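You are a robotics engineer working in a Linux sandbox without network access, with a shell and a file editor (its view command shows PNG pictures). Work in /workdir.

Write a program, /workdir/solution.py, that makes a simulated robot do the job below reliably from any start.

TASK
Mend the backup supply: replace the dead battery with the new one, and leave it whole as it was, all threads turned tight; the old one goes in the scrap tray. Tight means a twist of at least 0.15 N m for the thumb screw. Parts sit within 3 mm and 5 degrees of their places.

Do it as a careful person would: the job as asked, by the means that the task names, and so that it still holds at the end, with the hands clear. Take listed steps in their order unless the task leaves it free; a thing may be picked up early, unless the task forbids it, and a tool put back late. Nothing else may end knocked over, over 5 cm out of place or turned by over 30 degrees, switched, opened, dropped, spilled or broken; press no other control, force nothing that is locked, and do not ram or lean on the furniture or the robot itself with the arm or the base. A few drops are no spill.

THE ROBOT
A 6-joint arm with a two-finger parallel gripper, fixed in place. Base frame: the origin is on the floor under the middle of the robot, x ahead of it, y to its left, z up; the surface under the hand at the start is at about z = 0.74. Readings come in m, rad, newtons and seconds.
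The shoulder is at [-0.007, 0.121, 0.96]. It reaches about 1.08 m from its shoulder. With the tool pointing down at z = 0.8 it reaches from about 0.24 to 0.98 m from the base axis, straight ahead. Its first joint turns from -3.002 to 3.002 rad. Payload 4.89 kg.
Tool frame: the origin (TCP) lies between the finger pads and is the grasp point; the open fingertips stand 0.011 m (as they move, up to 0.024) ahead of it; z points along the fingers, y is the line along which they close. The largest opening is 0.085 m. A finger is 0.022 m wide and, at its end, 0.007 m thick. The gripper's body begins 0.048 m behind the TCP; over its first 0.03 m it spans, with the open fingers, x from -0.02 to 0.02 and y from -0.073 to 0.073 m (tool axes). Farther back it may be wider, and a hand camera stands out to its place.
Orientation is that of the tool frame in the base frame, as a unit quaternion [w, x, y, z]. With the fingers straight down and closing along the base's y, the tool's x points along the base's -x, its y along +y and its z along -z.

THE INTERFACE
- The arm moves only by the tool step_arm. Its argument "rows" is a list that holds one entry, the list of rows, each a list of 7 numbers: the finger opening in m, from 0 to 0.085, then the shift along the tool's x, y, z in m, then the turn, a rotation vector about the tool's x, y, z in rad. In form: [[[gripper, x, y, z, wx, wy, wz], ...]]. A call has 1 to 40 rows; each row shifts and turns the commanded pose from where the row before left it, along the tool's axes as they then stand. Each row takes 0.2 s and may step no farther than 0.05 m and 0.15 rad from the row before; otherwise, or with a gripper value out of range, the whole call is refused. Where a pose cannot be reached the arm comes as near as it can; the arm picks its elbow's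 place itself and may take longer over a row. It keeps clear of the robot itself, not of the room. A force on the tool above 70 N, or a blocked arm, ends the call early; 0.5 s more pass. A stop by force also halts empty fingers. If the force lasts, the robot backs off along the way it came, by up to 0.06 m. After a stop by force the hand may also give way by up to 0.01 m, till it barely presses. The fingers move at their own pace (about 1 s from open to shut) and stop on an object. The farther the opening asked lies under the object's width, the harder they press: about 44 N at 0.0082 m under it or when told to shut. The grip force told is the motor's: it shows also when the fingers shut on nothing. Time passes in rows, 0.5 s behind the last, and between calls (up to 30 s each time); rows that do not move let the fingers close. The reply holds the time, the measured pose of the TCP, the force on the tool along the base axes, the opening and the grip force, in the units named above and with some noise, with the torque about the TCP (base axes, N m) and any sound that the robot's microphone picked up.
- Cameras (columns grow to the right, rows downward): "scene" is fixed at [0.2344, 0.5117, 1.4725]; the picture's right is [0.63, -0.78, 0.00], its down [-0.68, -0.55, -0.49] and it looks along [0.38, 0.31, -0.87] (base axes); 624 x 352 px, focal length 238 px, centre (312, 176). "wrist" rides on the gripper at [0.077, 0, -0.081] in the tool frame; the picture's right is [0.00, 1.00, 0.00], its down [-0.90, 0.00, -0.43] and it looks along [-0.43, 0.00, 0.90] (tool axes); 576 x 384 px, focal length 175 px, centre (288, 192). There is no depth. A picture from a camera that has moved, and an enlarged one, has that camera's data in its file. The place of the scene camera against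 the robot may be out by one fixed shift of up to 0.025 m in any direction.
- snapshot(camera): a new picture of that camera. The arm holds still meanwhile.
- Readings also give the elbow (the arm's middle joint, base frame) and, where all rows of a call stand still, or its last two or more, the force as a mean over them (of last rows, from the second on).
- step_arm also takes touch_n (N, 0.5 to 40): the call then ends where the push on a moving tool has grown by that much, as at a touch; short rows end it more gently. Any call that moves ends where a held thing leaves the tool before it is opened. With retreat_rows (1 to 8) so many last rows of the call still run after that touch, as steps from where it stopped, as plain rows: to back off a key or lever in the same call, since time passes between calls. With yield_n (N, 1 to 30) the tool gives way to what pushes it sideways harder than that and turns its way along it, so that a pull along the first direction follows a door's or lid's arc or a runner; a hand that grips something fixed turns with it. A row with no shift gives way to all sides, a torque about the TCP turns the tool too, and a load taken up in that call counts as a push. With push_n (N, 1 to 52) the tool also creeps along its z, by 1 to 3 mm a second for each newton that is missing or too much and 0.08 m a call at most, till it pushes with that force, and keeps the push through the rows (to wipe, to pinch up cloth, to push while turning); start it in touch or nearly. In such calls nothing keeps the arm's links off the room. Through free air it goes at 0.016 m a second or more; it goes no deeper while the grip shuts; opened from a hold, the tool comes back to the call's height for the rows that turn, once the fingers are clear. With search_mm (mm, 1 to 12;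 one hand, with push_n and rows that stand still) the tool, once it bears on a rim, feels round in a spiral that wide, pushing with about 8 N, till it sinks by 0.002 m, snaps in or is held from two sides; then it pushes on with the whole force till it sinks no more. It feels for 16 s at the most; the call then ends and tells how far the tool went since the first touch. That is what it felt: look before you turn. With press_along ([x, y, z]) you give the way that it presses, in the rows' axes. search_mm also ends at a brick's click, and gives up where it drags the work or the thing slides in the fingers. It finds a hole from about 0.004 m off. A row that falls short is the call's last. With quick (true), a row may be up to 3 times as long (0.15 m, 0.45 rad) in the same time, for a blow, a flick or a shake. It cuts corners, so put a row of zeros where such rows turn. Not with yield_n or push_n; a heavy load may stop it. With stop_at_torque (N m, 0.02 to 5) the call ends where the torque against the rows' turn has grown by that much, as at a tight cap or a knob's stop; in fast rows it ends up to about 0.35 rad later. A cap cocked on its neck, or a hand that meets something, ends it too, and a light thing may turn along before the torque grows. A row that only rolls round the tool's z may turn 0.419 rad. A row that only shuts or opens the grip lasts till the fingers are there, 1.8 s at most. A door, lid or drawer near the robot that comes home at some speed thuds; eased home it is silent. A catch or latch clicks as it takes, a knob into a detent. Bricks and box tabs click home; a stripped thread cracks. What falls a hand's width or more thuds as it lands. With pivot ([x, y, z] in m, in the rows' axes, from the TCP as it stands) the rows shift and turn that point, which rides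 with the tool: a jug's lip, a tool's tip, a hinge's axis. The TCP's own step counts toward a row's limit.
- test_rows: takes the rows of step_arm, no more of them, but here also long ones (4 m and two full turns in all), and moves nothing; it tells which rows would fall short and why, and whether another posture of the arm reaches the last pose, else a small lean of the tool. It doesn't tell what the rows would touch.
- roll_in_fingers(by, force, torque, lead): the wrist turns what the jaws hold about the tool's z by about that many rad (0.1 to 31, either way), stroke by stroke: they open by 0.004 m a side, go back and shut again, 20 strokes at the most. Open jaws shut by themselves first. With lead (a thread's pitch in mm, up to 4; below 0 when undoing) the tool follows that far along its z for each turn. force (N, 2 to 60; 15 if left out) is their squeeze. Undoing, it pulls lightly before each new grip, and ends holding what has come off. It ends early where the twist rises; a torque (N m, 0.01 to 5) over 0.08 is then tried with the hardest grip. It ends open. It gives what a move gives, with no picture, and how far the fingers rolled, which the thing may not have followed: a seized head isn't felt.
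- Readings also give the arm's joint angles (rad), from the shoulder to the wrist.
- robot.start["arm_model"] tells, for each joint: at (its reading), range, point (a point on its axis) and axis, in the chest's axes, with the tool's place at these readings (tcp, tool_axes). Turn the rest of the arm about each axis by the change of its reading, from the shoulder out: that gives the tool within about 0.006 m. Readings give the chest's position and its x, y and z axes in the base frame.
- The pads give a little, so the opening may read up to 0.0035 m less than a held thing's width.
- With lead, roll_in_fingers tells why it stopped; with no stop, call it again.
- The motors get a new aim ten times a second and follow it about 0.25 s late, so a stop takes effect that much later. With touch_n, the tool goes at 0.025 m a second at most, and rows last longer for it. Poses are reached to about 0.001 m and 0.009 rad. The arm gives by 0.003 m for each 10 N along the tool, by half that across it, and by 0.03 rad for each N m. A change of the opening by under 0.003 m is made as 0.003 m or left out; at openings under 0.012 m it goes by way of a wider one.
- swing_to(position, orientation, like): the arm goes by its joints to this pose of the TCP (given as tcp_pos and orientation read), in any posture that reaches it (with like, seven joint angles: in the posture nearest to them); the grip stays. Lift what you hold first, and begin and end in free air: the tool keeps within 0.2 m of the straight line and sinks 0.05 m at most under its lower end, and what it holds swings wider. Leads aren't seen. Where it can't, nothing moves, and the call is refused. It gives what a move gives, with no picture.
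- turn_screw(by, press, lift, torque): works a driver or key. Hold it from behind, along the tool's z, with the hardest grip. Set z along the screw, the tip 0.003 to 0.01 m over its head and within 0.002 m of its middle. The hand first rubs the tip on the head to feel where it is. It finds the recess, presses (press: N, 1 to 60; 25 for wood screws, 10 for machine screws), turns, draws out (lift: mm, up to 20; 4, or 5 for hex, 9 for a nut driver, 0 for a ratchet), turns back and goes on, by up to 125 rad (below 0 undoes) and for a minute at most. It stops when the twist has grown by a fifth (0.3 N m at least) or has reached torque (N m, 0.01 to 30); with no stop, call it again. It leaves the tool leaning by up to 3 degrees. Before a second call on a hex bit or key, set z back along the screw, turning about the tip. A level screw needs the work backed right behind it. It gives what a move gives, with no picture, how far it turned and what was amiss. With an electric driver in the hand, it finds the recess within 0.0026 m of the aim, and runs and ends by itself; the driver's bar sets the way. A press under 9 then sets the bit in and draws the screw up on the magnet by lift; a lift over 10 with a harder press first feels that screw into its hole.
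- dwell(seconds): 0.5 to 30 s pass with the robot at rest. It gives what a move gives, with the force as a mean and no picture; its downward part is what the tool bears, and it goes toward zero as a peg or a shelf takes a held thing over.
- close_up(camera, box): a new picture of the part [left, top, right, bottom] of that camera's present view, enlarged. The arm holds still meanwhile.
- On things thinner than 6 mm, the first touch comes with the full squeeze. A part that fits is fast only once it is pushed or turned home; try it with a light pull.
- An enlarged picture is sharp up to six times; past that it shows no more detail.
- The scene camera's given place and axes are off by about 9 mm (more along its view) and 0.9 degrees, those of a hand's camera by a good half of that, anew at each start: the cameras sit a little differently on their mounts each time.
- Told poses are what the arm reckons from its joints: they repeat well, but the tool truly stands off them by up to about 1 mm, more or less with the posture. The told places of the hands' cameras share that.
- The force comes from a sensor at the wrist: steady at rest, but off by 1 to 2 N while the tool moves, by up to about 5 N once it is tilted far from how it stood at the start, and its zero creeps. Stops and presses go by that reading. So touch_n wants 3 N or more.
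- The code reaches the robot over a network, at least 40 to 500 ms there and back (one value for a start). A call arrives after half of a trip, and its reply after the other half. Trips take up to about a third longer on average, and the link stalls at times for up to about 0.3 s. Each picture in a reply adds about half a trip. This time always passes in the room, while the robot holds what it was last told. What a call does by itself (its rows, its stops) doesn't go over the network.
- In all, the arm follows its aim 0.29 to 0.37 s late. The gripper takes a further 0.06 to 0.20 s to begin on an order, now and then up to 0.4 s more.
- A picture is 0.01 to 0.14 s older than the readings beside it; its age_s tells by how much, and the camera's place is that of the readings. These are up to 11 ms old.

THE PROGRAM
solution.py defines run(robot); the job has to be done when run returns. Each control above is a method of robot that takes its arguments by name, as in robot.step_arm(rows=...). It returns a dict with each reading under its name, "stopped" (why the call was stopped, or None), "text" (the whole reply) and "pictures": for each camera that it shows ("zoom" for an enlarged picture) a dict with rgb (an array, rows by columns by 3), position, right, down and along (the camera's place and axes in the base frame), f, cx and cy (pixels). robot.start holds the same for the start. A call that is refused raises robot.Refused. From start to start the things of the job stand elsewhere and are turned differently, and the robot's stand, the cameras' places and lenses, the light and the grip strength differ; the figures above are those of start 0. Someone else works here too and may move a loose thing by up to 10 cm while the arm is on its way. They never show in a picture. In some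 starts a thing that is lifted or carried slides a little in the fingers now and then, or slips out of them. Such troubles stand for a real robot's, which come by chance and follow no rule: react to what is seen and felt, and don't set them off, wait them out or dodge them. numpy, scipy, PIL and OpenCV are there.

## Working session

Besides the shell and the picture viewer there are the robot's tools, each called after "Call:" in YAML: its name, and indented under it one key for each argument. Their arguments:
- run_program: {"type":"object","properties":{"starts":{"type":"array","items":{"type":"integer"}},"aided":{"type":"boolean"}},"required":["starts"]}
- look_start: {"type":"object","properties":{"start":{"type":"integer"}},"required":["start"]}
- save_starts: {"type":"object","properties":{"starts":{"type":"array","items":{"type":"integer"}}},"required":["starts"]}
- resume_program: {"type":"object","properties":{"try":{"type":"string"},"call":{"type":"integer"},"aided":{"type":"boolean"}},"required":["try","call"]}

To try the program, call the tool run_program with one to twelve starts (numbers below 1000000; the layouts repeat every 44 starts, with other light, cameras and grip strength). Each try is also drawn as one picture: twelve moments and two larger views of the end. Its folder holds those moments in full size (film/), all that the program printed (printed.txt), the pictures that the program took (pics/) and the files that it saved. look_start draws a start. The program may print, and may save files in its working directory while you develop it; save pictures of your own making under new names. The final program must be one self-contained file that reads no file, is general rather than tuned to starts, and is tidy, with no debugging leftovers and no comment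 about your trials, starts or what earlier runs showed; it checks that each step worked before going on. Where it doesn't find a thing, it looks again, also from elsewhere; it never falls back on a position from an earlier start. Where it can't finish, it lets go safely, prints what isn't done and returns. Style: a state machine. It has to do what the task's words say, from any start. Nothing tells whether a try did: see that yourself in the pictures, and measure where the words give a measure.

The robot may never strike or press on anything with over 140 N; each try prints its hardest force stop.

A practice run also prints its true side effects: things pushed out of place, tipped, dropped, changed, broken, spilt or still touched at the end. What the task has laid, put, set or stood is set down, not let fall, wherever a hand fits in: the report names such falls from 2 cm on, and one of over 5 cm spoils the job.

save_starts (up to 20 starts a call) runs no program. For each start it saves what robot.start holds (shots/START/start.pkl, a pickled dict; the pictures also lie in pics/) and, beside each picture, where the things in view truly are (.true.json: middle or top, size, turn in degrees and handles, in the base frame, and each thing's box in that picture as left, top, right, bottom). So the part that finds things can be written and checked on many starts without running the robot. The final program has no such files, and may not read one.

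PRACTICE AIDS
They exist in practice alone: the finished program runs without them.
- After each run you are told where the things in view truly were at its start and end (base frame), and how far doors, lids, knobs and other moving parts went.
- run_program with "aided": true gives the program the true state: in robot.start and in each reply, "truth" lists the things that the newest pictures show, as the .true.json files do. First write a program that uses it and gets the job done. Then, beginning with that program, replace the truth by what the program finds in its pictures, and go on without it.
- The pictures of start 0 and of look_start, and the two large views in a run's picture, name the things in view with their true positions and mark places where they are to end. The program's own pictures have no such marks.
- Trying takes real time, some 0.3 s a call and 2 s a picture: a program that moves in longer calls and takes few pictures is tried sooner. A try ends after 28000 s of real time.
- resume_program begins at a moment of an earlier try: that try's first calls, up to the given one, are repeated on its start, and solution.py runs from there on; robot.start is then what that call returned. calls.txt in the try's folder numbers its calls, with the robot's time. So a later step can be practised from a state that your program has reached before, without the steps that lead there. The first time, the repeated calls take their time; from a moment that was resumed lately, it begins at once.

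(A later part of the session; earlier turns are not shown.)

View /workdir/pics/m.png

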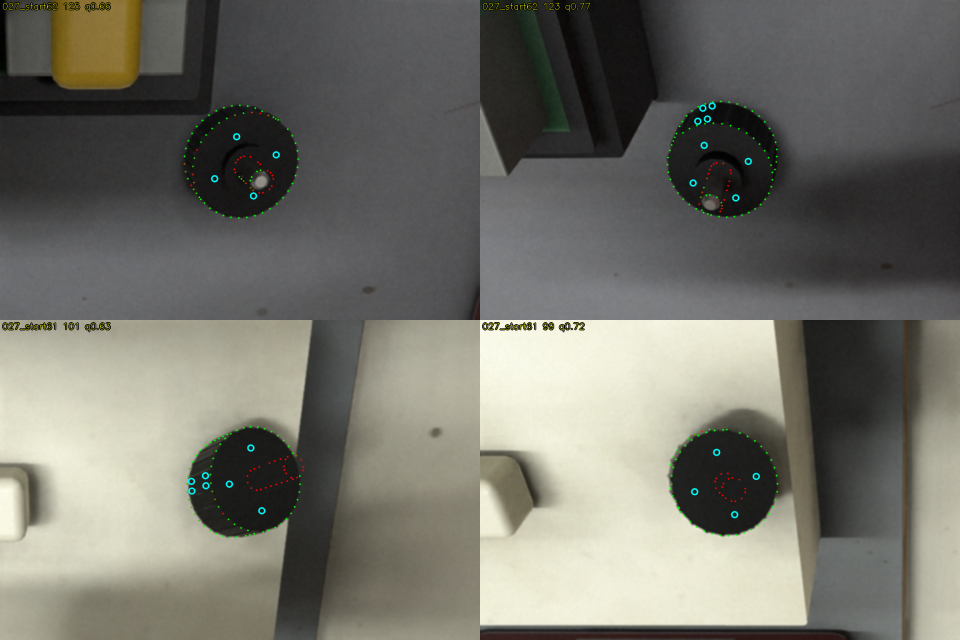

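```bash
cd /workdir && wc -l src/*.py && cat build.py && cat src/a_geometry.py src/b_shapes.py
```

```text
  121 src/a_geometry.py
  373 src/b_shapes.py
  310 src/c_vision.py
  183 src/d_arm.py
  241 src/e_scene.py
  290 src/f_handling.py
  194 src/g_job.py
 1712 total
"""build.py [final] [stop=STATE] [from=TRY:STATE] [extra=file]"""
import sys,glob,pickle,base64,re
src=''.join(open(f).read() for f in sorted(glob.glob('/workdir/src/*.py')))
opt=dict(a.split('=') for a in sys.argv[1:] if '=' in a)
if 'final' not in sys.argv:
    if 'from' in opt:
        t,state=opt.pop('from').split(':')
        n=int(re.search(rf'STATE {state} after call (\d+)',open(f'/workdir/runs/{t}/debug.txt').read())[1])
        f=open(f'/workdir/runs/{t}/log.pkl','rb'); L=[pickle.load(f) for _ in range(n+2)]
        start=L[0][2]; start['pictures']={'wrist':dict(start['pictures']['wrist'],rgb=None)}
        opt['resume']=base64.b64encode(pickle.dumps((start,L[n+1][2]['state'],n))).decode(); opt['state']=state
        print('resume',t,'call',n)
    extra=open(opt.pop('extra')).read() if 'extra' in opt else ''
    src+=f'\nOPT = {opt!r}\n'+open('/workdir/dev/debug.py').read()+extra
open('/workdir/solution.py','w').write(src)
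compile(src,'solution.py','exec'); print(src.count('\n'),'lines')
"""Change the battery of the backup supply.

The job is a state machine (class Job). Parts are found by fitting their edges and
colours to pictures of the wrist camera, which is first calibrated on the closed unit.
Lengths are in mm, angles in rad, and a pose is a 4 x 4 matrix. The bench frame lies on
the job board where the middle of the unit is first found: x along the unit away from the
screw, y towards the leaflet, z up.
"""
import contextlib
import enum
import functools
import itertools
import re
from collections import namedtuple

import cv2
import numpy as np
from scipy.spatial.transform import Rotation

DEG = np.pi / 180
X, Y, Z = np.eye(3)


# ---------------------------------------------------------------- geometry

def frame(rotation=None, position=(0, 0, 0)):
    pose = np.eye(4)
    if rotation is not None:
        pose[:3, :3] = rotation
    pose[:3, 3] = position
    return pose


def shift(x=0.0, y=0.0, z=0.0):
    return frame(None, (x, y, z))


def turn(vector):
    return frame(Rotation.from_rotvec(vector).as_matrix())


def turn_about(point, vector):
    return shift(*point) @ turn(vector) @ shift(*-np.asarray(point))


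def inverse(pose):
    return frame(pose[:3, :3].T, -pose[:3, :3].T @ pose[:3, 3])


def moved(pose, points):
    return np.asarray(points, float) @ pose[:3, :3].T + pose[:3, 3]


def length(vectors):
    return np.linalg.norm(vectors, axis=-1)


def unit(vectors):
    return vectors / (length(vectors)[..., None] + 1e-9)


def turn_between(first, second):
    """The rotation vector, in the outer frame, that turns one pose into the other."""
    return Rotation.from_matrix(second[:3, :3] @ first[:3, :3].T).as_rotvec()


def apart(first, second):
    """Distance and angle between two poses."""
    return length(first[:3, 3] - second[:3, 3]), length(turn_between(first, second))


def heading(pose):
    return np.arctan2(pose[1, 0], pose[0, 0])


def slant(vectors):
    """Angle of unit vectors from straight up."""
    return np.arccos(np.clip(vectors[..., 2], -1, 1))


def pointing_down(yaw, position=(0, 0, 0)):
    return frame(turn(Z * yaw)[:3, :3] * [1, -1, -1], position)


def aligning(source, target):
    """The shortest turn that takes one unit vector to another."""
    axis = np.cross(source, target)
    if length(axis) < 1e-6:
        axis = np.cross(source, Y if abs(source[1]) < 0.9 else X)
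    return unit(axis) * np.arccos(np.clip(source @ target, -1, 1))


def ramp(values, low, high):
    return np.clip((values - low) / (high - low), 0, 1)


def directions(count):
    """Unit vectors spread evenly over the sphere."""
    heights = 1 - (2 * np.arange(count) + 1) / count
    angles = np.arange(count) * np.pi * (3 - 5 ** 0.5)
    radii = np.sqrt(1 - heights ** 2)
    return np.c_[radii * np.cos(angles), radii * np.sin(angles), heights]


def disc(centre, radius, step):
    """The points of a square grid that lie in a disc."""
    line = np.arange(-int(radius / step), int(radius / step) + 1) * step
    points = np.stack(np.meshgrid(line, line), -1).reshape(-1, 2)
    return points[length(points) <= radius] + np.asarray(centre)[:2]


def nudged(poses, values, axes=np.eye(3)):
    """Poses shifted, and turned about their own origins, by six values along the axes."""
    values = np.asarray(values, float)
    result = np.array(np.broadcast_to(poses, (*values.shape[:-1], 4, 4)))
    turns = Rotation.from_rotvec(values[..., 3:] @ axes.T).as_matrix()
    result[..., :3, :3] = turns @ result[..., :3, :3]
    result[..., :3, 3] += values[..., :3] @ axes.T
    return result


# ---------------------------------------------------------------- shapes

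COLOURS = ("orange", "red", "green", "blue", "light", "grey", "dark")
VIEWPOINTS = directions(200)
TEMPLATE_EDGES, TEMPLATE_SPOTS = 60, 20


class Solid:
    """A convex upright prism; the outline runs anticlockwise."""

    def __init__(self, outline, bottom, top, colour=None, rounding=0.0):
        outline = np.array(outline, float)
        self.colour, self.rounding = colour, rounding
        sides = np.roll(outline, -1, 0) - outline
        self.sides = unit(np.c_[sides[:, 1], -sides[:, 0], np.zeros(len(sides))])
        self.normals = np.vstack([self.sides, -Z, Z])
        self.offsets = np.r_[(self.sides[:, :2] * outline).sum(1), -bottom, top]
        self.corners = np.array([[*xy, z] for z in (bottom, top) for xy in outline])

    def edges(self):
        """Each edge as: ends, the two faces' normals, rounding, whether it is a crease."""
        count = len(self.sides)
        sharp = self.rounding < 0.8
        low, high = self.corners[:count], self.corners[count:]
        for i, side in enumerate(self.sides):
            j = (i + 1) % count
            yield low[i], low[j], side, -Z, self.rounding, sharp
            yield high[i], high[j], side, Z, self.rounding, sharp
            yield low[j], high[j], side, self.sides[j], self.rounding, sharp and count == 4

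    def faces(self):
        """Top, bottom and four sides, each as four corners and its normal."""
        count = len(self.sides)
        for i in range(0, count, count // 4):
            j = (i + 1) % count
            yield self.corners[[i, j, j + count, i + count]], self.sides[i]
        yield self.corners[:count:count // 4], -Z
        yield self.corners[count::count // 4], Z


def box(x, y, z, colour=None, rounding=0.0):
    """A box; x and y are ranges, or whole widths about zero."""
    (x0, x1), (y0, y1) = ((-v / 2, v / 2) if np.isscalar(v) else sorted(v) for v in (x, y))
    return Solid([(x0, y0), (x1, y0), (x1, y1), (x0, y1)], *z, colour, rounding)


def cylinder(centre, radius, z, colour=None):
    angles = np.arange(20) * 18 * DEG
    return Solid(np.c_[np.cos(angles), np.sin(angles)] * radius + centre, *z, colour)


class Print:
    """A rectangle printed on a face; the coordinate that is no range names the face."""

    def __init__(self, x, y, z, outward, colour=None):
        spans = [(v,) if np.isscalar(v) else v for v in (x, y, z)]
        self.corners = np.array(list(itertools.product(*spans)), float)[[0, 1, 3, 2]]
        self.outward, self.colour = outward, colour

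    def edges(self):
        for start, end in zip(self.corners, np.roll(self.corners, -1, 0)):
            yield start, end, self.outward, self.outward, 0.0, True

    def faces(self):
        yield self.corners, self.outward

    def covers(self, point):
        return np.all((point > self.corners.min(0) - 1) & (point < self.corners.max(0) + 1))


class Bodies:
    """Solids at their poses, for tests of distance and sight."""

    def __init__(self, placed):
        normals = [solid.normals @ pose[:3, :3].T for solid, pose in placed]
        self.normals = np.vstack(normals)
        self.offsets = np.concatenate([solid.offsets + turned @ pose[:3, 3]
                                       for (solid, pose), turned in zip(placed, normals)])
        sizes = [len(turned) for turned in normals]
        self.skins = np.repeat([0.15 + 0.45 * solid.rounding for solid, _ in placed], sizes)
        self.starts = np.cumsum([0, *sizes[:-1]])
        self.corners = [moved(pose, solid.corners) for solid, pose in placed]
        self._reliefs = {}

    def distances(self, points):
        """How far each point lies outside each solid; below zero inside."""
        return np.maximum.reduceat(points @ self.normals.T - self.offsets, self.starts, -1)

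    def first_hits(self, eye, points):
        """The share of the way from the eye to each point at which a solid is met."""
        rates = ((points - eye) @ self.normals.T).astype(np.float32)
        rates[np.abs(rates) < 1e-6] = 1e-6
        crossings = (self.offsets - self.skins - self.normals @ eye).astype(np.float32) / rates
        enters = np.maximum.reduceat(np.where(rates < 0, crossings, 0), self.starts, 1)
        leaves = np.minimum.reduceat(np.where(rates > 0, crossings, np.inf), self.starts, 1)
        return np.where((enters > 0) & (enters < leaves), enters, 1e6).min(1)

    def heights(self, places, margin=0):
        """The highest surface within a margin of each x, y."""
        if margin not in self._reliefs:
            relief = np.full((1200, 1200), TABLE_Z, np.float32)
            for corners in sorted(self.corners, key=lambda c: c[:, 2].max()):
                hull = cv2.convexHull(np.round(corners[:, :2] + 600).astype(np.int32))
                cv2.fillConvexPoly(relief, hull, float(corners[:, 2].max()))
            self._reliefs[margin] = cv2.dilate(relief, np.ones((2 * margin + 1,) * 2, np.uint8))
        cells = np.clip(places[..., :2] + 600.5, 0, 1199).astype(np.int32)
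        return self._reliefs[margin][cells[..., 1], cells[..., 0]]

    def headroom(self, poses, points, margin):
        """For each pose, how far the points that ride on it stay above all within a margin."""
        poses = poses.astype(np.float32)
        points = points.astype(np.float32) @ poses[:, :3, :3].mT + poses[:, None, :3, 3]
        return (points[..., 2] - self.heights(points, margin)).min(1)


class Shape:
    """A rigid thing made of solids and prints, sampled along its edges and on its faces.

    Faint solids take up room and hide things, but their edges are not looked for.
    """

    def __init__(self, solids, prints=(), spacing=3.0, faint=()):
        self.solids = [*solids, *faint]
        self.bodies = Bodies(self.at(np.eye(4)))
        self.corners = np.vstack(self.bodies.corners)
        self.radius, self.spacing = length(self.corners).max(), spacing
        self._sample_edges([*self.solids, *prints], spacing, faint)
        self._sample_faces(prints)

    def at(self, pose):
        return [(solid, pose) for solid in self.solids]

    def _buried(self, points, owner):
        others = [solid is not owner for solid in self.solids]
        return (self.bodies.distances(points)[..., others] < 0).any(-1)

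    def _sample_edges(self, pieces, spacing, faint):
        rows, wire = [], [self.corners]
        for piece in pieces:
            for start, end, first, second, rounding, crease in piece.edges():
                count = max(1, round(length(end - start) / spacing))
                points = start + np.outer((np.arange(count) + 0.5) / count, end - start)
                if isinstance(piece, Solid):
                    wire.append(points)
                    one, other, both = (self._buried(points + 0.2 * step, piece) for step
                                        in (first - second, second - first, first + second))
                    points = points[~(one & other) & (both | ~(one | other))]
                rows += [(point - rounding * (first + second), unit(end - start),
                          first, second, rounding, crease)
                         for point in points if piece not in faint]
        (self.points, self.tangents, self.first, self.second, self.rounding,
         self.crease) = map(np.array, zip(*rows))
        self.wire = np.vstack(wire)

    def _sample_faces(self, prints):
        spots, normals, colours = [], [], []
        for piece in (p for p in (*self.solids, *prints) if p.colour):
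            printed = isinstance(piece, Print)
            for corners, normal in piece.faces():
                middle = corners.mean(0)
                for point in middle + (corners - middle) * (0.7 if printed else 0.6):
                    if printed or not (self._buried(point + 0.2 * normal, piece)
                                       or any(p.covers(point) for p in prints)):
                        spots.append(point)
                        normals.append(normal)
                        colours.append(COLOURS.index(piece.colour))
        self.spots, self.spot_normals = np.reshape(spots, (-1, 3)), np.reshape(normals, (-1, 3))
        self.spot_colours = np.array(colours, int)

    def outline_from(self, eye, facing=0.0):
        """Places and directions of the edge samples that show from an eye in the own frame.

        A crease needs a face that is turned to the eye by more than the cosine facing.
        """
        rays = unit(eye - self.points)
        first, second = (rays * self.first).sum(1), (rays * self.second).sum(1)
        index = np.flatnonzero(np.where(self.crease, np.maximum(first, second) > facing,
                                        first * second < 0))
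        outward = unit(np.cross(self.tangents[index], rays[index]))
        outward *= np.sign((outward * (self.first + self.second)[index]).sum(1))[:, None]
        points = self.points[index] + self.rounding[index, None] * outward
        shown = self.bodies.first_hits(eye, points) >= 1
        return points[shown], self.tangents[index[shown]]

    def spots_from(self, eye):
        """Places and colours of the face samples that show from an eye in the own frame."""
        facing = (unit(eye - self.spots) * self.spot_normals).sum(1) > 0.25
        shown = facing & (self.bodies.first_hits(eye, self.spots) >= 1)
        return self.spots[shown], self.spot_colours[shown]

    def templates(self):
        """Equally many edge and face samples for each of the viewpoints."""
        def thinned(arrays, count):
            index = (np.arange(count) * 0.618034 % 1 * len(arrays[0])).astype(int)
            return [array[index] for array in arrays]

        rows = [thinned(self.outline_from(eye), TEMPLATE_EDGES)
                + thinned(self.spots_from(eye), TEMPLATE_SPOTS)
                for eye in VIEWPOINTS * (150 + 1.5 * self.radius)]
        return [np.array(column, np.float32) for column in zip(*rows)]


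# ---------------------------------------------------------------- the things of the job

TABLE_Z = -12.0
BOARD_ABOVE_FLOOR = 752.0

# Where the pads can take a part: closing direction, point between them, width.
Pinch = namedtuple("Pinch", "axis point width")


class Grip(namedtuple("Grip", "pinch pose opening cost")):
    """One way to hold a part: the tool's pose in its frame, and the opening to come with."""

    @property
    def is_square(self):
        """Whether the pads lie flat on the part."""
        return abs(self.pose[:3, 1] @ self.pinch.axis) > np.cos(1.5 * DEG)


class Part:
    """A loose thing. The first pinch is the one it is fitted by, the first rest is upright.

    home is its pose in the frame of the unit, rests are the own directions that point up when
    it lies still, and folds tells how often it repeats in a turn about its own z.
    """

    def __init__(self, name, shape, home, pinches, rests, folds=1):
        self.name, self.shape, self.home = name, shape, home
        self.pinches, self.rests, self.folds = pinches, unit(np.array(rests, float)), folds

    def twins(self, pose):
        """The poses in which the part looks the same."""
        return [pose @ turn(Z * 2 * np.pi * i / self.folds) for i in range(self.folds)]

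    def foot(self, pose):
        """The height of the part's lowest point."""
        return moved(pose, self.shape.corners)[:, 2].min()

    def resting(self, up, yaw):
        """The pose at rest on the bench frame's origin with one of its directions up."""
        turned = turn(Z * yaw) @ turn(aligning(up, Z))
        return shift(z=-self.foot(turned)) @ turned

    def off(self, pose, target):
        """Distance and angle from the nearest twin of a target."""
        return min((apart(pose, twin) for twin in self.twins(target)), key=lambda d: d[1])

    def levelled(self, pose):
        """The pose made exactly level, if it is nearly one of rest."""
        up = self.rests[(self.rests @ pose[2, :3]).argmax()]
        tilt = aligning(pose[:3, :3] @ up, Z)
        return turn_about(pose[:3, 3], tilt) @ pose if length(tilt) < 3 * DEG else pose

    def fits_by(self, grip):
        """Whether a grip is good for pushing the part home."""
        return (grip.pinch is self.pinches[0] and grip.is_square
                and slant(-grip.pose[:3, 2]) < 31 * DEG)

    def grips(self):
        """All the grips in which nothing but the pads touches the part."""
        grips = []
        for (rank, pinch), side, pitch, aside, depth in itertools.product(
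                enumerate(self.pinches), (-1, 1), range(0, 360, 10), (0, -6, 6), (6, 2, 12)):
            y, z = side * pinch.axis, X if pinch.axis[2] else -Z
            pose = (frame(np.c_[np.cross(y, z), y, z], pinch.point) @ turn(Y * pitch * DEG)
                    @ shift(aside, 0, depth - fingertip(pinch.width)))
            points = moved(pose, hand(round(pinch.width) + 4).wire)
            if self.shape.bodies.distances(points).min() > 1:
                cost = (0.2 * rank + 0.03 * side + 0.05 * (pitch > 0)
                        + abs(aside) / 25 + abs(depth - 6) / 20)
                grips += [Grip(pinch, pose, round(pinch.width) + 18, cost),
                          Grip(pinch, pose, round(pinch.width) + 8, cost + 0.5)]
        return grips


def battery(name, label):
    shape = Shape(
        [box(97.2, 43.2, (-26, 26), "grey", 0.5),
         *(box((-38.6, -37.4), (9.6 * s, 14.4 * s), (26, 32.5)) for s in (1, -1))],
        [Print((-21, 13), (-11, 11), 26.1, Z, label),
         Print((-42.5, -33.5), (7, 17), 26.1, Z, "blue"),
         Print((-42.5, -33.5), (-17, -7), 26.1, Z, "red"),
         Print((-40.5, 40.5), -21.7, (5.7, 24.5), -Y)])
    pinches = [Pinch(Y, (-3, 0, 14.5), 43), Pinch(Y, (0, 0, 0), 43), Pinch(Z, (0, 0, 0), 52)]
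    for s in (1, -1):
        pinches += [Pinch(Y, (24 * s, 0, 21), 43), Pinch(Z, (0, 18 * s, 0), 52)]
    return Part(name, shape, shift(28, 0, 31), pinches, [Z, -Z, X, -X, Y, -Y])


DEAD, NEW = battery("dead battery", "red"), battery("new battery", "green")
LINK = Part(
    "terminal link",
    Shape([box(46.2, 38.2, (-7.75, 7.75), "orange", 1.4),
           box((-16, -8), 24, (-15.75, -7.75), "orange")],
          [Print((11, 16.8), (11.9, 14.3), 7.85, Z, "dark"),
           Print((11, 16.8), (-11.2, -10), 7.85, Z),
           Print((13.3, 14.5), (-13.5, -7.7), 7.85, Z)], 2),
    shift(-24, 0, 64.75),
    [Pinch(Y, (0, 0, 1), 38), Pinch(X, (0, 0, 0), 46), Pinch(Z, (8, 0, 0), 15.5)],
    [(-0.258, 0, 1), -Z, X, -X, Y, -Y])
CLAMP = Part(
    "battery clamp",
    Shape([box(64.2, 16.2, (-0.5, 3.7), "light"), box(36.2, 16.2, (3.6, 14.4), "light", 1.8),
           *(box((28 * s, 32.1 * s), 16.2, (-21, -0.4)) for s in (1, -1))], spacing=2),
    shift(52, 0, 58) @ turn(Z * -90 * DEG),
    [Pinch(Y, (0, 0, 8.5), 16), Pinch(X, (0, 0, -4), 64)],
    [Z, -Z, X, -X, Y, -Y], folds=2)
COVER = Part(
    "cover",
    Shape([box(180.4, 96.4, (-25, 25), "light"), box((-23, 47), 15.3, (22, 39.3), rounding=2)],
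          spacing=4),
    shift(0, 0, 57), [Pinch(Y, (0, 0, 33.5), 16)], [Z])
SCREW = Part(
    "thumb screw",
    Shape([cylinder((0, 0), 12.2, (-5.5, 6), "dark"), cylinder((0, 0), 2.5, (-20, -5.5))],
          spacing=2),
    shift(-70, 0, 94.5), [Pinch(Y, (0, 0, 0.5), 24), Pinch(Y, (0, 0, -2.5), 24)],
    [(1, 0, 0.7), Z, -Z, X], folds=120)
TRAY = Part(
    "scrap tray",
    Shape([box(150, 110, (-15, -11), "red", 1.5)],
          [Print((-75.4, 75.4), (-55.4, 55.4), 13.9, Z)], 5,
          [*(box(150, (52 * s, 55 * s), (-13, 15), "red", 1.5) for s in (1, -1)),
           *(box((72 * s, 75 * s), 108, (-13, 15), "red", 1.5) for s in (1, -1))]),
    shift(-245, 80, 15), [], [Z], folds=2)
BASE = Part(
    "backup supply",
    Shape([box(180, 96, (0, 32), "dark"), box((-43, -29.5), 29, (35, 57))],
          [Print((-83.7, -27), (-40.3, 40.3), 36.1, Z, "green"),
           Print((-22.7, 79.6), (-23.6, 23.6), 36.1, Z)], 5,
          [box(173, 89, (31, 36)), cylinder((-70, 0), 5.5, (35, 78)),
           *(box((41.5, 62.5), (25.5 * s, 34 * s), (35, 44), "grey") for s in (1, -1)),
           box((-80, -55), (-36, -25), (35, 50)), box((-81, -50), (14, 37), (35, 60)),
           box((-72, -57), (11, 38), (35, 66))]),
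    np.eye(4), [], [Z])

UNIT_HALF = np.array([90, 48])
TRAY_FLOOR, TRAY_INSIDE = -11, np.array([72, 52])
TIGHT_SCREW = shift(z=-4.5) @ SCREW.home
SCREW_IN_COVER = inverse(COVER.home) @ shift(z=1) @ TIGHT_SCREW
BOARD = box(680, (-150, 170), (TABLE_Z, 0), "grey")
CLOSED_UNIT = [box(180, 96, (0, 32), "dark"), box(180.4, 96.4, (32, 82), "light"),
               cylinder((-70, 0), 12.1, (84.5, 96), "dark")]
STATION = Shape([BOARD, *CLOSED_UNIT[:2], box((-320, -170), (25, 135), (0, 30), "red")],
                [Print((-77, -63), (-7, 7), 96, Z, "dark")], spacing=12)
GAUGE = Shape([BOARD, *CLOSED_UNIT], spacing=6)
LEAFLET = [box(480, (182 + 0.45 * z, 420), (z + TABLE_Z, z + 50)) for z in range(0, 300, 60)]
FIXTURES = [(solid, np.eye(4)) for solid in (box(1400, 1400, (-60, TABLE_Z)), BOARD, *LEAFLET)]


def fingertip(gap):
    """How far the fingertips stand ahead of the tool's origin."""
    return np.sqrt(57.15 ** 2 - (gap / 2 - 5.5) ** 2) - 32.75


@functools.cache
def hand(gap, with_camera=True):
    """The gripper in the tool frame, at an opening in whole mm."""
    tip, inner = fingertip(gap), gap / 2
    solids = [box(40, 130 + 0.2 * gap, (-80, -46)), box((-58, 38), 90, (-160, -64))]
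    for s in (1, -1):
        solids += [box(22, (s * inner, s * (inner + 7.5)), (tip - 38, tip)),
                   box(16, (s * (inner + 7), s * (inner + 15)), (tip - 38, tip - 11)),
                   box(38, (s * inner, s * (inner + 31)), (tip - 62, tip - 36)),
                   box(38, (s * (0.75 * inner + 1), s * (0.7 * inner + 44)), (-50, tip - 56))]
    if with_camera:
        solids.append(box((38, 104), 40, (-115, -66)))
    return Shape(solids, spacing=8)
```

```bash
cd /workdir && cat src/c_vision.py src/d_arm.py
```

```text
# ---------------------------------------------------------------- vision

BINS = 8
GRAZING = 0.2

# How far a pose may be off: along x, y and z, and about them.
FREE = np.array([20, 20, 20, 20 * DEG, 20 * DEG, 20 * DEG])
FLAT = np.array([20, 20, 0.2, 0.05 * DEG, 0.05 * DEG, 20 * DEG])
RESTING = np.array([10, 10, 3, 1 * DEG, 1 * DEG, 10 * DEG])
LEANING = np.array([10, 10, 5, 6 * DEG, 6 * DEG, 10 * DEG])
PINCHED = np.array([8, 0.7, 5, 1 * DEG, 3 * DEG, 0.6 * DEG])

# samples counts the points on edges that the quality rests on.
Match = namedtuple("Match", "quality pose samples")


class View:
    """One picture with its camera."""

    def __init__(self, picture):
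        self.rgb = cv2.GaussianBlur(np.asarray(picture["rgb"], np.float32), (0, 0), 1.0)
        self.size = np.array(self.rgb.shape[1::-1])
        self.focal, self.centre = picture["f"], (picture["cx"] - 0.5, picture["cy"] - 0.5)
        axes = np.c_[picture["right"], picture["down"], picture["along"]]
        self.told = frame(Rotation.from_matrix(axes).as_matrix(),
                          np.asarray(picture["position"]) * 1000)
        self.slopes = [cv2.Sobel(self.rgb, cv2.CV_32F, *way, scale=1 / 8)
                       for way in ((1, 0), (0, 1))]
        self.grain = 0.5 + 1.5 * np.median(length(self.slopes[0][::3, ::3]))
        self.matrix = self.eye = self.screens = None
        self._maps = {}

    def projection(self, bench, lens):
        """The 3 x 4 matrix from the bench frame to pixels; lens corrects the told camera."""
        camera = inverse(bench) @ self.told @ shift(*lens[:3]) @ turn(lens[3:6])
        focal = self.focal * (1 + lens[6])
        inner = [[focal, 0, self.centre[0]], [0, focal, self.centre[1]], [0, 0, 1]]
        return inner @ inverse(camera)[:3]

    def place(self, bench, lens):
        self.matrix = self.projection(bench, lens)
        self.eye = -np.linalg.solve(self.matrix[:, :3], self.matrix[:, 3])

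    def millimetre(self, point):
        """How many pixels a millimetre measures at a point."""
        return self.focal / max(self.matrix[2] @ [*point, 1], 50)

    def shows(self, points, matrix=None):
        """Which points lie in the picture with nothing known before them."""
        matrix = self.matrix if matrix is None else matrix
        pixels = projected(matrix, points)
        inside = np.all((pixels > 2) & (pixels < self.size - 3), -1)
        ahead = points @ matrix[2, :3] + matrix[2, 3] > 10
        short = 1 - 2.5 / length(points - self.eye)
        return inside & ahead & (self.screens.first_hits(self.eye, points) > short)

    def depths(self):
        """The depth of the known things at every fourth pixel."""
        columns, rows = np.meshgrid(*(np.arange(1.5, n + 2, 4) for n in self.size))
        pixels = np.stack([columns, rows, np.ones_like(rows)], -1).reshape(-1, 3)
        rays = pixels @ np.linalg.inv(self.matrix[:, :3]).T
        return self.screens.first_hits(self.eye, self.eye + rays).reshape(rows.shape)

    def colours(self):
        """For each of COLOURS, how well each pixel agrees with it."""
        hue, saturation, value = cv2.split(cv2.cvtColor(self.rgb / 255, cv2.COLOR_RGB2HSV))
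        saturation = saturation * value / (value + 0.03)
        vivid, tinted = ramp(saturation, 0.25, 0.45), ramp(saturation, 0.12, 0.25)
        plain = ramp(saturation, 0.5, 0.35)
        relative = value / np.clip(np.median(value), 0.25, 0.42)

        def near(middle, width):
            return ramp(np.abs((hue - middle + 180) % 360 - 180), width + 7, width)

        return np.array([vivid * near(24, 11), vivid * near(358, 11),
                         tinted * near(135, 30), vivid * near(225, 20),
                         plain * ramp(relative, 0.7, 1.1), plain * ramp(relative, 2.2, 1.6),
                         ramp(relative, 1.2, 0.6)], np.float32)

    def maps(self, slack):
        """Edge strength by direction, spread over slack pixels, and then the colours."""
        slack = int(np.clip(round(slack), 1, 16))
        if slack not in self._maps:
            across, down = self.slopes
            cosine, sine = (across ** 2 - down ** 2).sum(-1), 2 * (across * down).sum(-1)
            power = np.hypot(cosine, sine) + 1e-6
            strength = np.maximum(np.sqrt(power) - 1.5 * self.grain, 0)
            strength /= strength + 4
            kernel = cv2.getStructuringElement(cv2.MORPH_ELLIPSE, (2 * slack - 1,) * 2)
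            layers = []
            for angle in np.arange(BINS) * 2 * np.pi / BINS:
                agreement = -(cosine * np.cos(angle) + sine * np.sin(angle)) / power
                layer = (strength * ramp(agreement, 0.6, 0.9)).astype(np.float32)
                layers.append(cv2.GaussianBlur(cv2.dilate(layer, kernel), (0, 0), 0.6 * slack))
            self._maps[slack] = np.concatenate([layers, self.colours]).astype(np.float16)
        return self._maps[slack]

    def edges_near(self, pixels, normals, reach):
        """Offset and strength of the likeliest edge along each normal."""
        steps = np.arange(-int(reach) - 2, int(reach) + 3)
        lines = pixels[:, None] + steps[:, None] * normals[:, None]
        tangents = normals[:, None, ::-1] * [-1, 1]
        across, down = (sum(cv2.remap(slope, (lines + k * tangents).astype(np.float32), None,
                                      cv2.INTER_LINEAR) for k in (-2, 0, 2)) / 3
                        for slope in self.slopes)
        nx, ny = normals.T[:, :, None, None]
        slopes = length(nx * across + ny * down)
        askew = length(ny * across - nx * down)[:, 1:-1]
        before, here, after = slopes[:, :-2], slopes[:, 1:-1], slopes[:, 2:]
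        bend = np.minimum(before - 2 * here + after, -1e-6)
        offsets = steps[1:-1] + np.clip(0.5 * (before - after) / bend, -0.5, 0.5)
        excess = np.maximum(here - self.grain, 0)
        peaks = (here >= before) & (here > after) & (askew < 0.5 * here)
        strengths = np.where(peaks, excess / (excess + 3), 0)
        best = (strengths * np.exp(-(offsets / reach) ** 2)).argmax(1)
        rows = np.arange(len(best))
        return offsets[rows, best], strengths[rows, best]


def projected(matrix, points):
    scaled = points @ matrix[:, :3].T + matrix[:, 3]
    return scaled[..., :2] / np.maximum(scaled[..., 2:], 1)


def outline(shape, pose, view, matrix, facing=0.0):
    """The shape's edge samples that show: own places and directions, pixels, normals.

    Of samples that crowd together in the picture only one counts.
    """
    points, tangents = shape.outline_from(moved(inverse(pose), view.eye), facing)
    pixels = projected(matrix @ pose, points)
    cells = pixels // (0.7 * shape.spacing * view.millimetre(pose[:3, 3])) @ [1, 10000]
    shown = np.flatnonzero(view.shows(moved(pose, points), matrix))
    shown = shown[np.unique(cells[shown], return_index=True)[1]]
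    points, tangents, pixels = points[shown], tangents[shown], pixels[shown]
    along = unit(projected(matrix @ pose, points + 0.1 * tangents) - pixels)
    return points, tangents, pixels, along[:, ::-1] * [-1, 1]


def adjust(shape, views, model, spreads, reaches):
    """The values at which the shape's edges lie best on those in the pictures.

    model(values) gives the shape's pose and each view's projection; spreads tell how far
    each value is expected to be from zero, reaches how many mm each round looks for edges.
    """
    values = np.zeros(len(spreads))
    for reach in reaches:
        pose, matrices = model(values * spreads)
        varied = [model((values + step) * spreads) for step in np.eye(len(values)) * 1e-4]
        blocks = []
        for i, (view, matrix) in enumerate(zip(views, matrices)):
            points, _, pixels, normals = outline(shape, pose, view, matrix)
            if len(points):
                span = np.clip(reach * view.millimetre(pose[:3, 3]), 2.5, 45)
                rates = [((projected(m[i] @ p, points) - pixels) * normals).sum(1) * 1e4
                         for p, m in varied]
                blocks.append(np.c_[(*view.edges_near(pixels, normals, span),
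                                     np.full(len(points), span / 3), *rates)])
        if not blocks:
            break
        table = np.vstack(blocks)
        (offsets, strengths, scales), rates = table[:, :3].T, table[:, 3:]
        change = np.zeros(len(values))
        for softness in (9, 3, 1, 1, 1):
            weights = 0.3 * strengths / (softness * scales ** 2 + (offsets - rates @ change) ** 2)
            change = np.linalg.solve(rates.T @ (rates * weights[:, None]) + np.eye(len(values)),
                                     rates.T @ (weights * offsets) - values)
        values = values + change
    return values * spreads


def fitted(shape, pose, views, spreads=FREE, axes=np.eye(3), reach=3.0):
    """The match of a shape near a pose."""
    matrices = [view.matrix for view in views]
    values = adjust(shape, views, lambda v: (nudged(pose, v, axes), matrices), spreads,
                    np.geomspace(reach, 0.7, 5))
    pose = nudged(pose, values, axes)
    qualities = [quality(shape, pose, view) for view in views]
    samples = sum(len(outline(shape, pose, view, view.matrix, GRAZING)[0]) for view in views)
    return Match((np.mean(qualities) + min(qualities)) / 2, pose, samples)


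def quality(shape, pose, view):
    """From 0 to 1: how much of the shape's edges and colours a picture shows at a pose."""
    points, tangents, pixels, normals = outline(shape, pose, view, view.matrix, GRAZING)
    spots, colours = shape.spots_from(moved(inverse(pose), view.eye))
    shown = view.shows(moved(pose, spots))
    if not len(points) or not shown.any():
        return 0.0
    slack = max(1.2, 0.45 * view.millimetre(pose[:3, 3]))
    offsets, strengths = view.edges_near(pixels, normals, 2 * slack)
    hits = ramp(strengths, 0, 0.45) * ramp(np.abs(offsets), 1.6 * slack, 0.6 * slack)
    ways = np.abs(tangents).argmax(1)
    edges = np.average(hits, weights=np.bincount(ways)[ways] ** -0.4)
    columns, rows = np.round(projected(view.matrix @ pose, spots[shown])).astype(int).T
    colours = colours[shown]
    colour = np.average(view.colours[colours, rows, columns],
                        weights=np.bincount(colours)[colours] ** -0.5)
    enough = ramp(len(points) * shape.spacing / shape.radius, 0.4, 2.8)
    return float(edges * (0.3 + 0.7 * colour) * enough)


def rough_scores(shape, poses, view, slack, share=1.0):
    """A quick score for each of many poses that forgives slack mm; share thins the samples."""
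    edge_count, spot_count = int(TEMPLATE_EDGES * share), int(TEMPLATE_SPOTS * share)
    points, tangents, spots, colours = shape.templates
    samples = np.concatenate([points[:, :edge_count], spots[:, :spot_count]], 1)
    weights = np.repeat([0.6 / edge_count, 0.4 / spot_count], [edge_count, spot_count])
    maps = view.maps(slack * view.millimetre(np.median(poses[:, :3, 3], 0)))
    scores = []
    for batch in np.array_split(poses.astype(np.float32), len(poses) // 2000 + 1):
        eyes = np.einsum("nij,ni->nj", batch[:, :3, :3], view.eye - batch[:, :3, 3])
        aspect = (eyes @ VIEWPOINTS.T).argmax(1)
        matrices = (view.matrix.astype(np.float32) @ batch).transpose(0, 2, 1)
        scaled = samples[aspect] @ matrices[:, :3] + matrices[:, None, 3]
        depths = np.maximum(scaled[..., 2], 1)
        u, v = scaled[..., 0] / depths, scaled[..., 1] / depths
        steps = tangents[aspect, :edge_count] @ matrices[:, :3]
        angles = np.arctan2(steps[..., 1] - v[:, :edge_count] * steps[..., 2],
                            steps[..., 0] - u[:, :edge_count] * steps[..., 2])
        layers = np.c_[np.round(angles * (BINS / np.pi)).astype(np.int32) % BINS,
                       colours[aspect, :spot_count].astype(np.int32)]
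        columns = np.clip(u + 0.5, 0, view.size[0] - 1).astype(np.int32)
        rows = np.clip(v + 0.5, 0, view.size[1] - 1).astype(np.int32)
        shown = ((np.abs(columns - u) < 1) & (np.abs(rows - v) < 1)
                 & (depths * 0.97 < view.depths[rows // 4, columns // 4]))
        scores.append(np.where(shown, maps[layers, rows, columns], np.float32(0.25)) @ weights)
    return np.concatenate(scores)


def leaders(shape, poses, scores, count, distance):
    """Indices of the best poses that differ by more than a distance at the shape's rim."""
    order = np.argsort(-scores)[:60 * count]
    marks = np.c_[poses[order, :3, 3], poses[order, :3, :3].reshape(-1, 9) * shape.radius / 2]
    chosen = []
    while len(order) and len(chosen) < count:
        chosen.append(order[0])
        distinct = length(marks - marks[0]) > distance
        order, marks = order[distinct], marks[distinct]
    return np.array(chosen, int)


def best_matches(shape, batches, views, step, spreads=FREE, axes=np.eye(3), count=10):
    """Sift batches of poses that lie step mm apart, and fit the best of them."""
    def score(poses, slack):
        return sum(rough_scores(shape, poses, view, slack) for view in views)

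    kept = []
    for poses in batches:
        first = rough_scores(shape, poses, views[-1], 0.7 * step, 0.3)
        kept.append(poses[np.argsort(-first)[:40 + len(poses) // 40]])
    poses = np.concatenate(kept)
    poses = poses[leaders(shape, poses, score(poses, 0.7 * step), 16 * count, 1.5 * step)]
    random = np.random.default_rng(0)
    for size, keep in ((0.7, 12), (0.6, 8), (0.5, 4), (0.35, 2), (0.25, 1)):
        widths = np.minimum(np.repeat([1, 1.5 / shape.radius], 3) * size * step, spreads)
        changes = random.normal(size=(len(poses), 50, 6)) * widths
        changes[:, 0] = 0
        tried = nudged(np.repeat(poses, 50, 0), changes.reshape(-1, 6), axes)
        scores = score(tried, (0.5 if size > 0.4 else 0.25) * step).reshape(-1, 50)
        poses = tried[np.arange(len(poses)) * 50 + scores.argmax(1)]
        poses = poses[leaders(shape, poses, scores.max(1), keep * count, step)]
    matches = [fitted(shape, pose, views, spreads, axes, max(2, step / 2)) for pose in poses]
    return sorted(matches, key=lambda match: -match.quality)


def match_near(shape, pose, views, spreads, axes=np.eye(3)):
    """The best match close to a pose, or a little way off where that is clearly better."""
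    def beats(match, other, margin):
        return (match.quality > other.quality + margin
                and match.quality * match.samples > other.quality * other.samples)

    random = np.random.default_rng(0)
    best = close = fitted(shape, pose, views, spreads, axes)
    for size in (7, 4, 3, 2):
        widths = np.minimum(spreads, np.repeat([size, size * DEG], 3))
        starts = nudged(pose if size > 3 else best.pose, random.normal(0, widths, (2000, 6)), axes)
        scores = sum(rough_scores(shape, starts, view, size / 4) for view in views)
        for start in starts[leaders(shape, starts, scores, 6, size / 1.5)]:
            match = fitted(shape, start, views, spreads, axes, size / 2 + 0.5)
            best = match if beats(match, best, 0) else best
    return best if beats(best, close, 0.03) else close


def lying_poses(part, up, places, step, ground):
    """Batches of poses of a part let down on the ground with one of its directions up."""
    wire = part.shape.wire[::len(part.shape.wire) // 60 + 1]
    span = 2 * np.pi / (part.folds if abs(up[2]) > 0.999 else 1)
    count = int(np.ceil(span * part.shape.radius / (1.3 * step)))
    for angle in np.arange(count) * span / count:
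        turned = turn(Z * angle) @ turn(aligning(up, Z))
        points = moved(turned, wire).astype(np.float32)
        points[:, 2] += part.foot(turned) - points[:, 2].min()
        poses = np.repeat([turned], len(places), 0)
        poses[:, :2, 3] = places
        under = ground.heights(places[:, None].astype(np.float32) + 0.85 * points[:, :2])
        poses[:, 2, 3] = (under - points[:, 2]).max(1)
        yield poses


def find_station(view, places, angles):
    """The best match of the board with unit and tray, over places and headings."""
    level = nudged(np.eye(4), np.c_[places, np.zeros((len(places), 4))])
    batches = (level @ turn(Z * angle) for angle in angles)
    spreads = np.array([30, 30, 10, 0.7 * DEG, 0.7 * DEG, 10 * DEG])
    return best_matches(STATION, batches, [view], 20, spreads)[0]


# ---------------------------------------------------------------- the arm

WIDE_OPEN = 85
CLEARANCE = 15
FREE_HEIGHT = 100
PLAY = np.repeat([1.0, 0.6 * DEG], 3)


class Setback(Exception):
    """A step did not work; the state that it belongs to can be tried again."""


class Stuck(Setback):
    """A part does not come along with the fingers."""


class Missing(Setback):
    """A part is nowhere to be seen."""


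class Reach:
    """Which tool poses the arm can take in the posture that it starts in."""

    def __init__(self, start, bench):
        model = start["arm_model"]
        points = 1000 * (np.array([*model["point"], model["tcp"]]) + start["chest position"])
        shoulder, elbow, wrist, tcp = points[[0, 3, 4, 7]]
        across, inward, down = np.array(model["axis"])[[1, 5, 6]]
        self.shoulder = moved(inverse(bench), shoulder)
        self.aside = (tcp - shoulder) @ across
        self.behind, self.hand = (wrist - tcp) @ inward, (tcp - wrist) @ down
        self.span = length(np.cross([elbow - shoulder, wrist - elbow], across)).sum()
        self.roll_limit = model["range"][6][1]

    def posture(self, tools):
        """The wrist's two joints as seen from the shoulder, and the last joint's angle."""
        x, z = tools[..., :3, 0], tools[..., :3, 2]
        outer = tools[..., :3, 3] - self.hand * z - self.shoulder
        pan = (np.arctan2(outer[..., 1], outer[..., 0])
               - np.arcsin(np.clip(self.aside / length(outer[..., :2]), -1, 1)))
        across = np.stack([-np.sin(pan), np.cos(pan), 0 * pan], -1)
        inward = unit(np.cross(across, z))
        roll = np.arctan2((np.cross(inward, x) * z).sum(-1), (inward * x).sum(-1))
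        return outer + self.behind * inward - self.aside * across, outer, roll

    def spare(self, tools, rise):
        """How many mm the arm is from being stretched, with the tools raised by so much."""
        return self.span - 8 - length(self.posture(tools)[0] + Z * rise)

    def allows(self, tools, rise):
        inner, outer, roll = self.posture(tools)
        lowest = np.minimum(inner[..., 2], outer[..., 2]) + self.shoulder[2]
        return ((self.spare(tools, rise) > 0) & (np.abs(roll) < self.roll_limit - 0.15)
                & (lowest > 125))

    def leaned(self, tools, pivot, rise, most):
        """Tool poses leant about a pivot by as few degrees as bring them into reach."""
        axis = unit(np.cross(pivot - self.shoulder, Z))
        step = turn_about(pivot, axis * 2 * DEG)
        for _ in range(most // 2):
            far = self.spare(tools, rise) <= 0
            if not far.any():
                break
            tools = np.where(far[..., None, None], step @ tools, tools)
        return tools


class Arm:
    """The robot's moves in the bench frame, and what it holds."""

    def __init__(self, robot):
        self.robot, self.reading = robot, robot.start
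        self.opening = WIDE_OPEN
        self.load = self.in_hand = None
        self.bench = shift(z=BOARD_ABOVE_FLOOR)
        self.reach, self.aim = Reach(robot.start, self.bench), self.pose

    def set_bench(self, bench):
        self.aim = inverse(bench) @ self.bench @ self.aim
        self.bench, self.reach = bench, Reach(self.robot.start, bench)

    @property
    def pose(self):
        rotation = Rotation.from_quat(np.roll(self.reading["orientation"], -1)).as_matrix()
        return inverse(self.bench) @ frame(rotation, np.array(self.reading["tcp_pos"]) * 1000)

    @property
    def gap(self):
        return float(np.clip(self.reading["finger_gap"] * 1000, 0, WIDE_OPEN))

    def ask(self, control, **arguments):
        try:
            return getattr(self.robot, control)(**arguments)
        except self.robot.Refused as refusal:
            raise Setback(f"{control} was refused: {refusal}") from refusal

    def act(self, control, **arguments):
        """Make a move; tells why it was stopped, if it was.

        Rows count from the commanded pose, which is never told. aim follows it, and is
        drawn to the measured pose: gently within the arm's play, else at once.
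        """
        self.reading = self.ask(control, **arguments)
        error = np.r_[(self.pose - self.aim)[:3, 3], turn_between(self.aim, self.pose)]
        self.aim = nudged(self.aim, error - 0.7 * error * (np.abs(error) < PLAY))
        return self.reading["stopped"] or ""

    def follow(self, path, step=40.0, touch=None):
        """Go straight from pose to pose in rows of step mm; tells what stopped it."""
        aims = [self.aim]
        for pose in path:
            here = aims[-1]
            change = np.r_[(pose - here)[:3, 3], turn_between(here, pose)]
            count = int(max(length(change[:3]) / step, length(change[3:]) / 0.145)) + 1
            aims += [nudged(here, change * (i + 1) / count) for i in range(count)]
        aims.append(aims[-1])
        steps = [inverse(before) @ after for before, after in itertools.pairwise(aims)]
        rows = [np.r_[self.opening / 1000, s[:3, 3] / 1000, turn_between(np.eye(4), s)].tolist()
                for s in steps]
        guard = {"touch_n": touch} if touch else {}
        for first in range(0, len(rows), 40):
            self.aim = aims[min(first + 40, len(rows))]
            stopped = self.act("step_arm", rows=[rows[first:first + 40]], **guard)
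            if stopped:
                return stopped
        return ""

    def rise(self, height, step=40.0, touch=None):
        """Go straight up, or down by a height below zero."""
        return self.follow([shift(z=height) @ self.aim], step, touch)

    def settle(self, target):
        """Take out what is left of the way to a pose in free air."""
        for _ in range(3):
            distance, angle = apart(self.pose, target)
            if distance < 1 and angle < 0.6 * DEG:
                break
            stopped = self.follow([target], 10)
            if stopped:
                return stopped
        return ""

    def set_opening(self, opening):
        self.opening = opening
        self.act("step_arm", rows=[[[opening / 1000, 0, 0, 0, 0, 0, 0]] * 3])

    def route(self, target, ground):
        """Poses that lead to a target clear of the ground; a load is kept as low as it can be."""
        start = self.aim
        tilt = aligning(start[:3, 2], target[:3, 2])
        roll = heading(inverse(turn(tilt) @ start) @ target)
        wrist_roll = self.reach.posture(target)[2] - self.reach.posture(start)[2]
        roll += 2 * np.pi * round((wrist_roll - roll) / (2 * np.pi))
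        legs = int(max(apart(start, target)[0] / (24 if self.load else 39),
                       np.hypot(roll, length(tilt)) / 0.14)) + 1
        shares = np.linspace(0, 1, 4 * legs + 1)
        path = np.array([turn(tilt * share) @ start @ turn(Z * roll * share) for share in shares])
        path[:, :3, 3] = np.linspace(start[:3, 3], target[:3, 3], len(path)) * [1, 1, 0]
        points = [hand(round(gap)).wire for gap in (self.gap, self.gap if self.load
                                                    else self.opening)]
        if self.load:
            points.append(moved(self.in_hand, self.load.shape.wire))
        needs = CLEARANCE - ground.headroom(path, np.vstack(points), 8)
        if self.load:
            ways = length(path[:, None, :2, 3] - path[:, :2, 3])
            path[:, 2, 3] = (needs - np.maximum(ways - 15, 0)).max(1)
        else:
            path[:, 2, 3] = np.maximum(np.linspace(start[2, 3], target[2, 3], len(path)),
                                       max(needs.max(), FREE_HEIGHT))
        return [path[0], *path[::4], path[-1], target]

    def travel(self, target, ground):
        """Go to a pose over everything that stands on the way."""
        distance, angle = apart(self.pose, target)
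        stopped = ""
        if distance > 8 or angle > 8 * DEG:
            stopped = self.follow(self.route(target, ground), 25 if self.load else 40)
        if not stopped and apart(self.pose, target)[0] < 15:
            stopped = self.settle(target)
        if stopped or apart(self.pose, target)[0] > 3:
            raise Setback(f"the hand did not get where it should: {stopped or 'out of reach'}")
```

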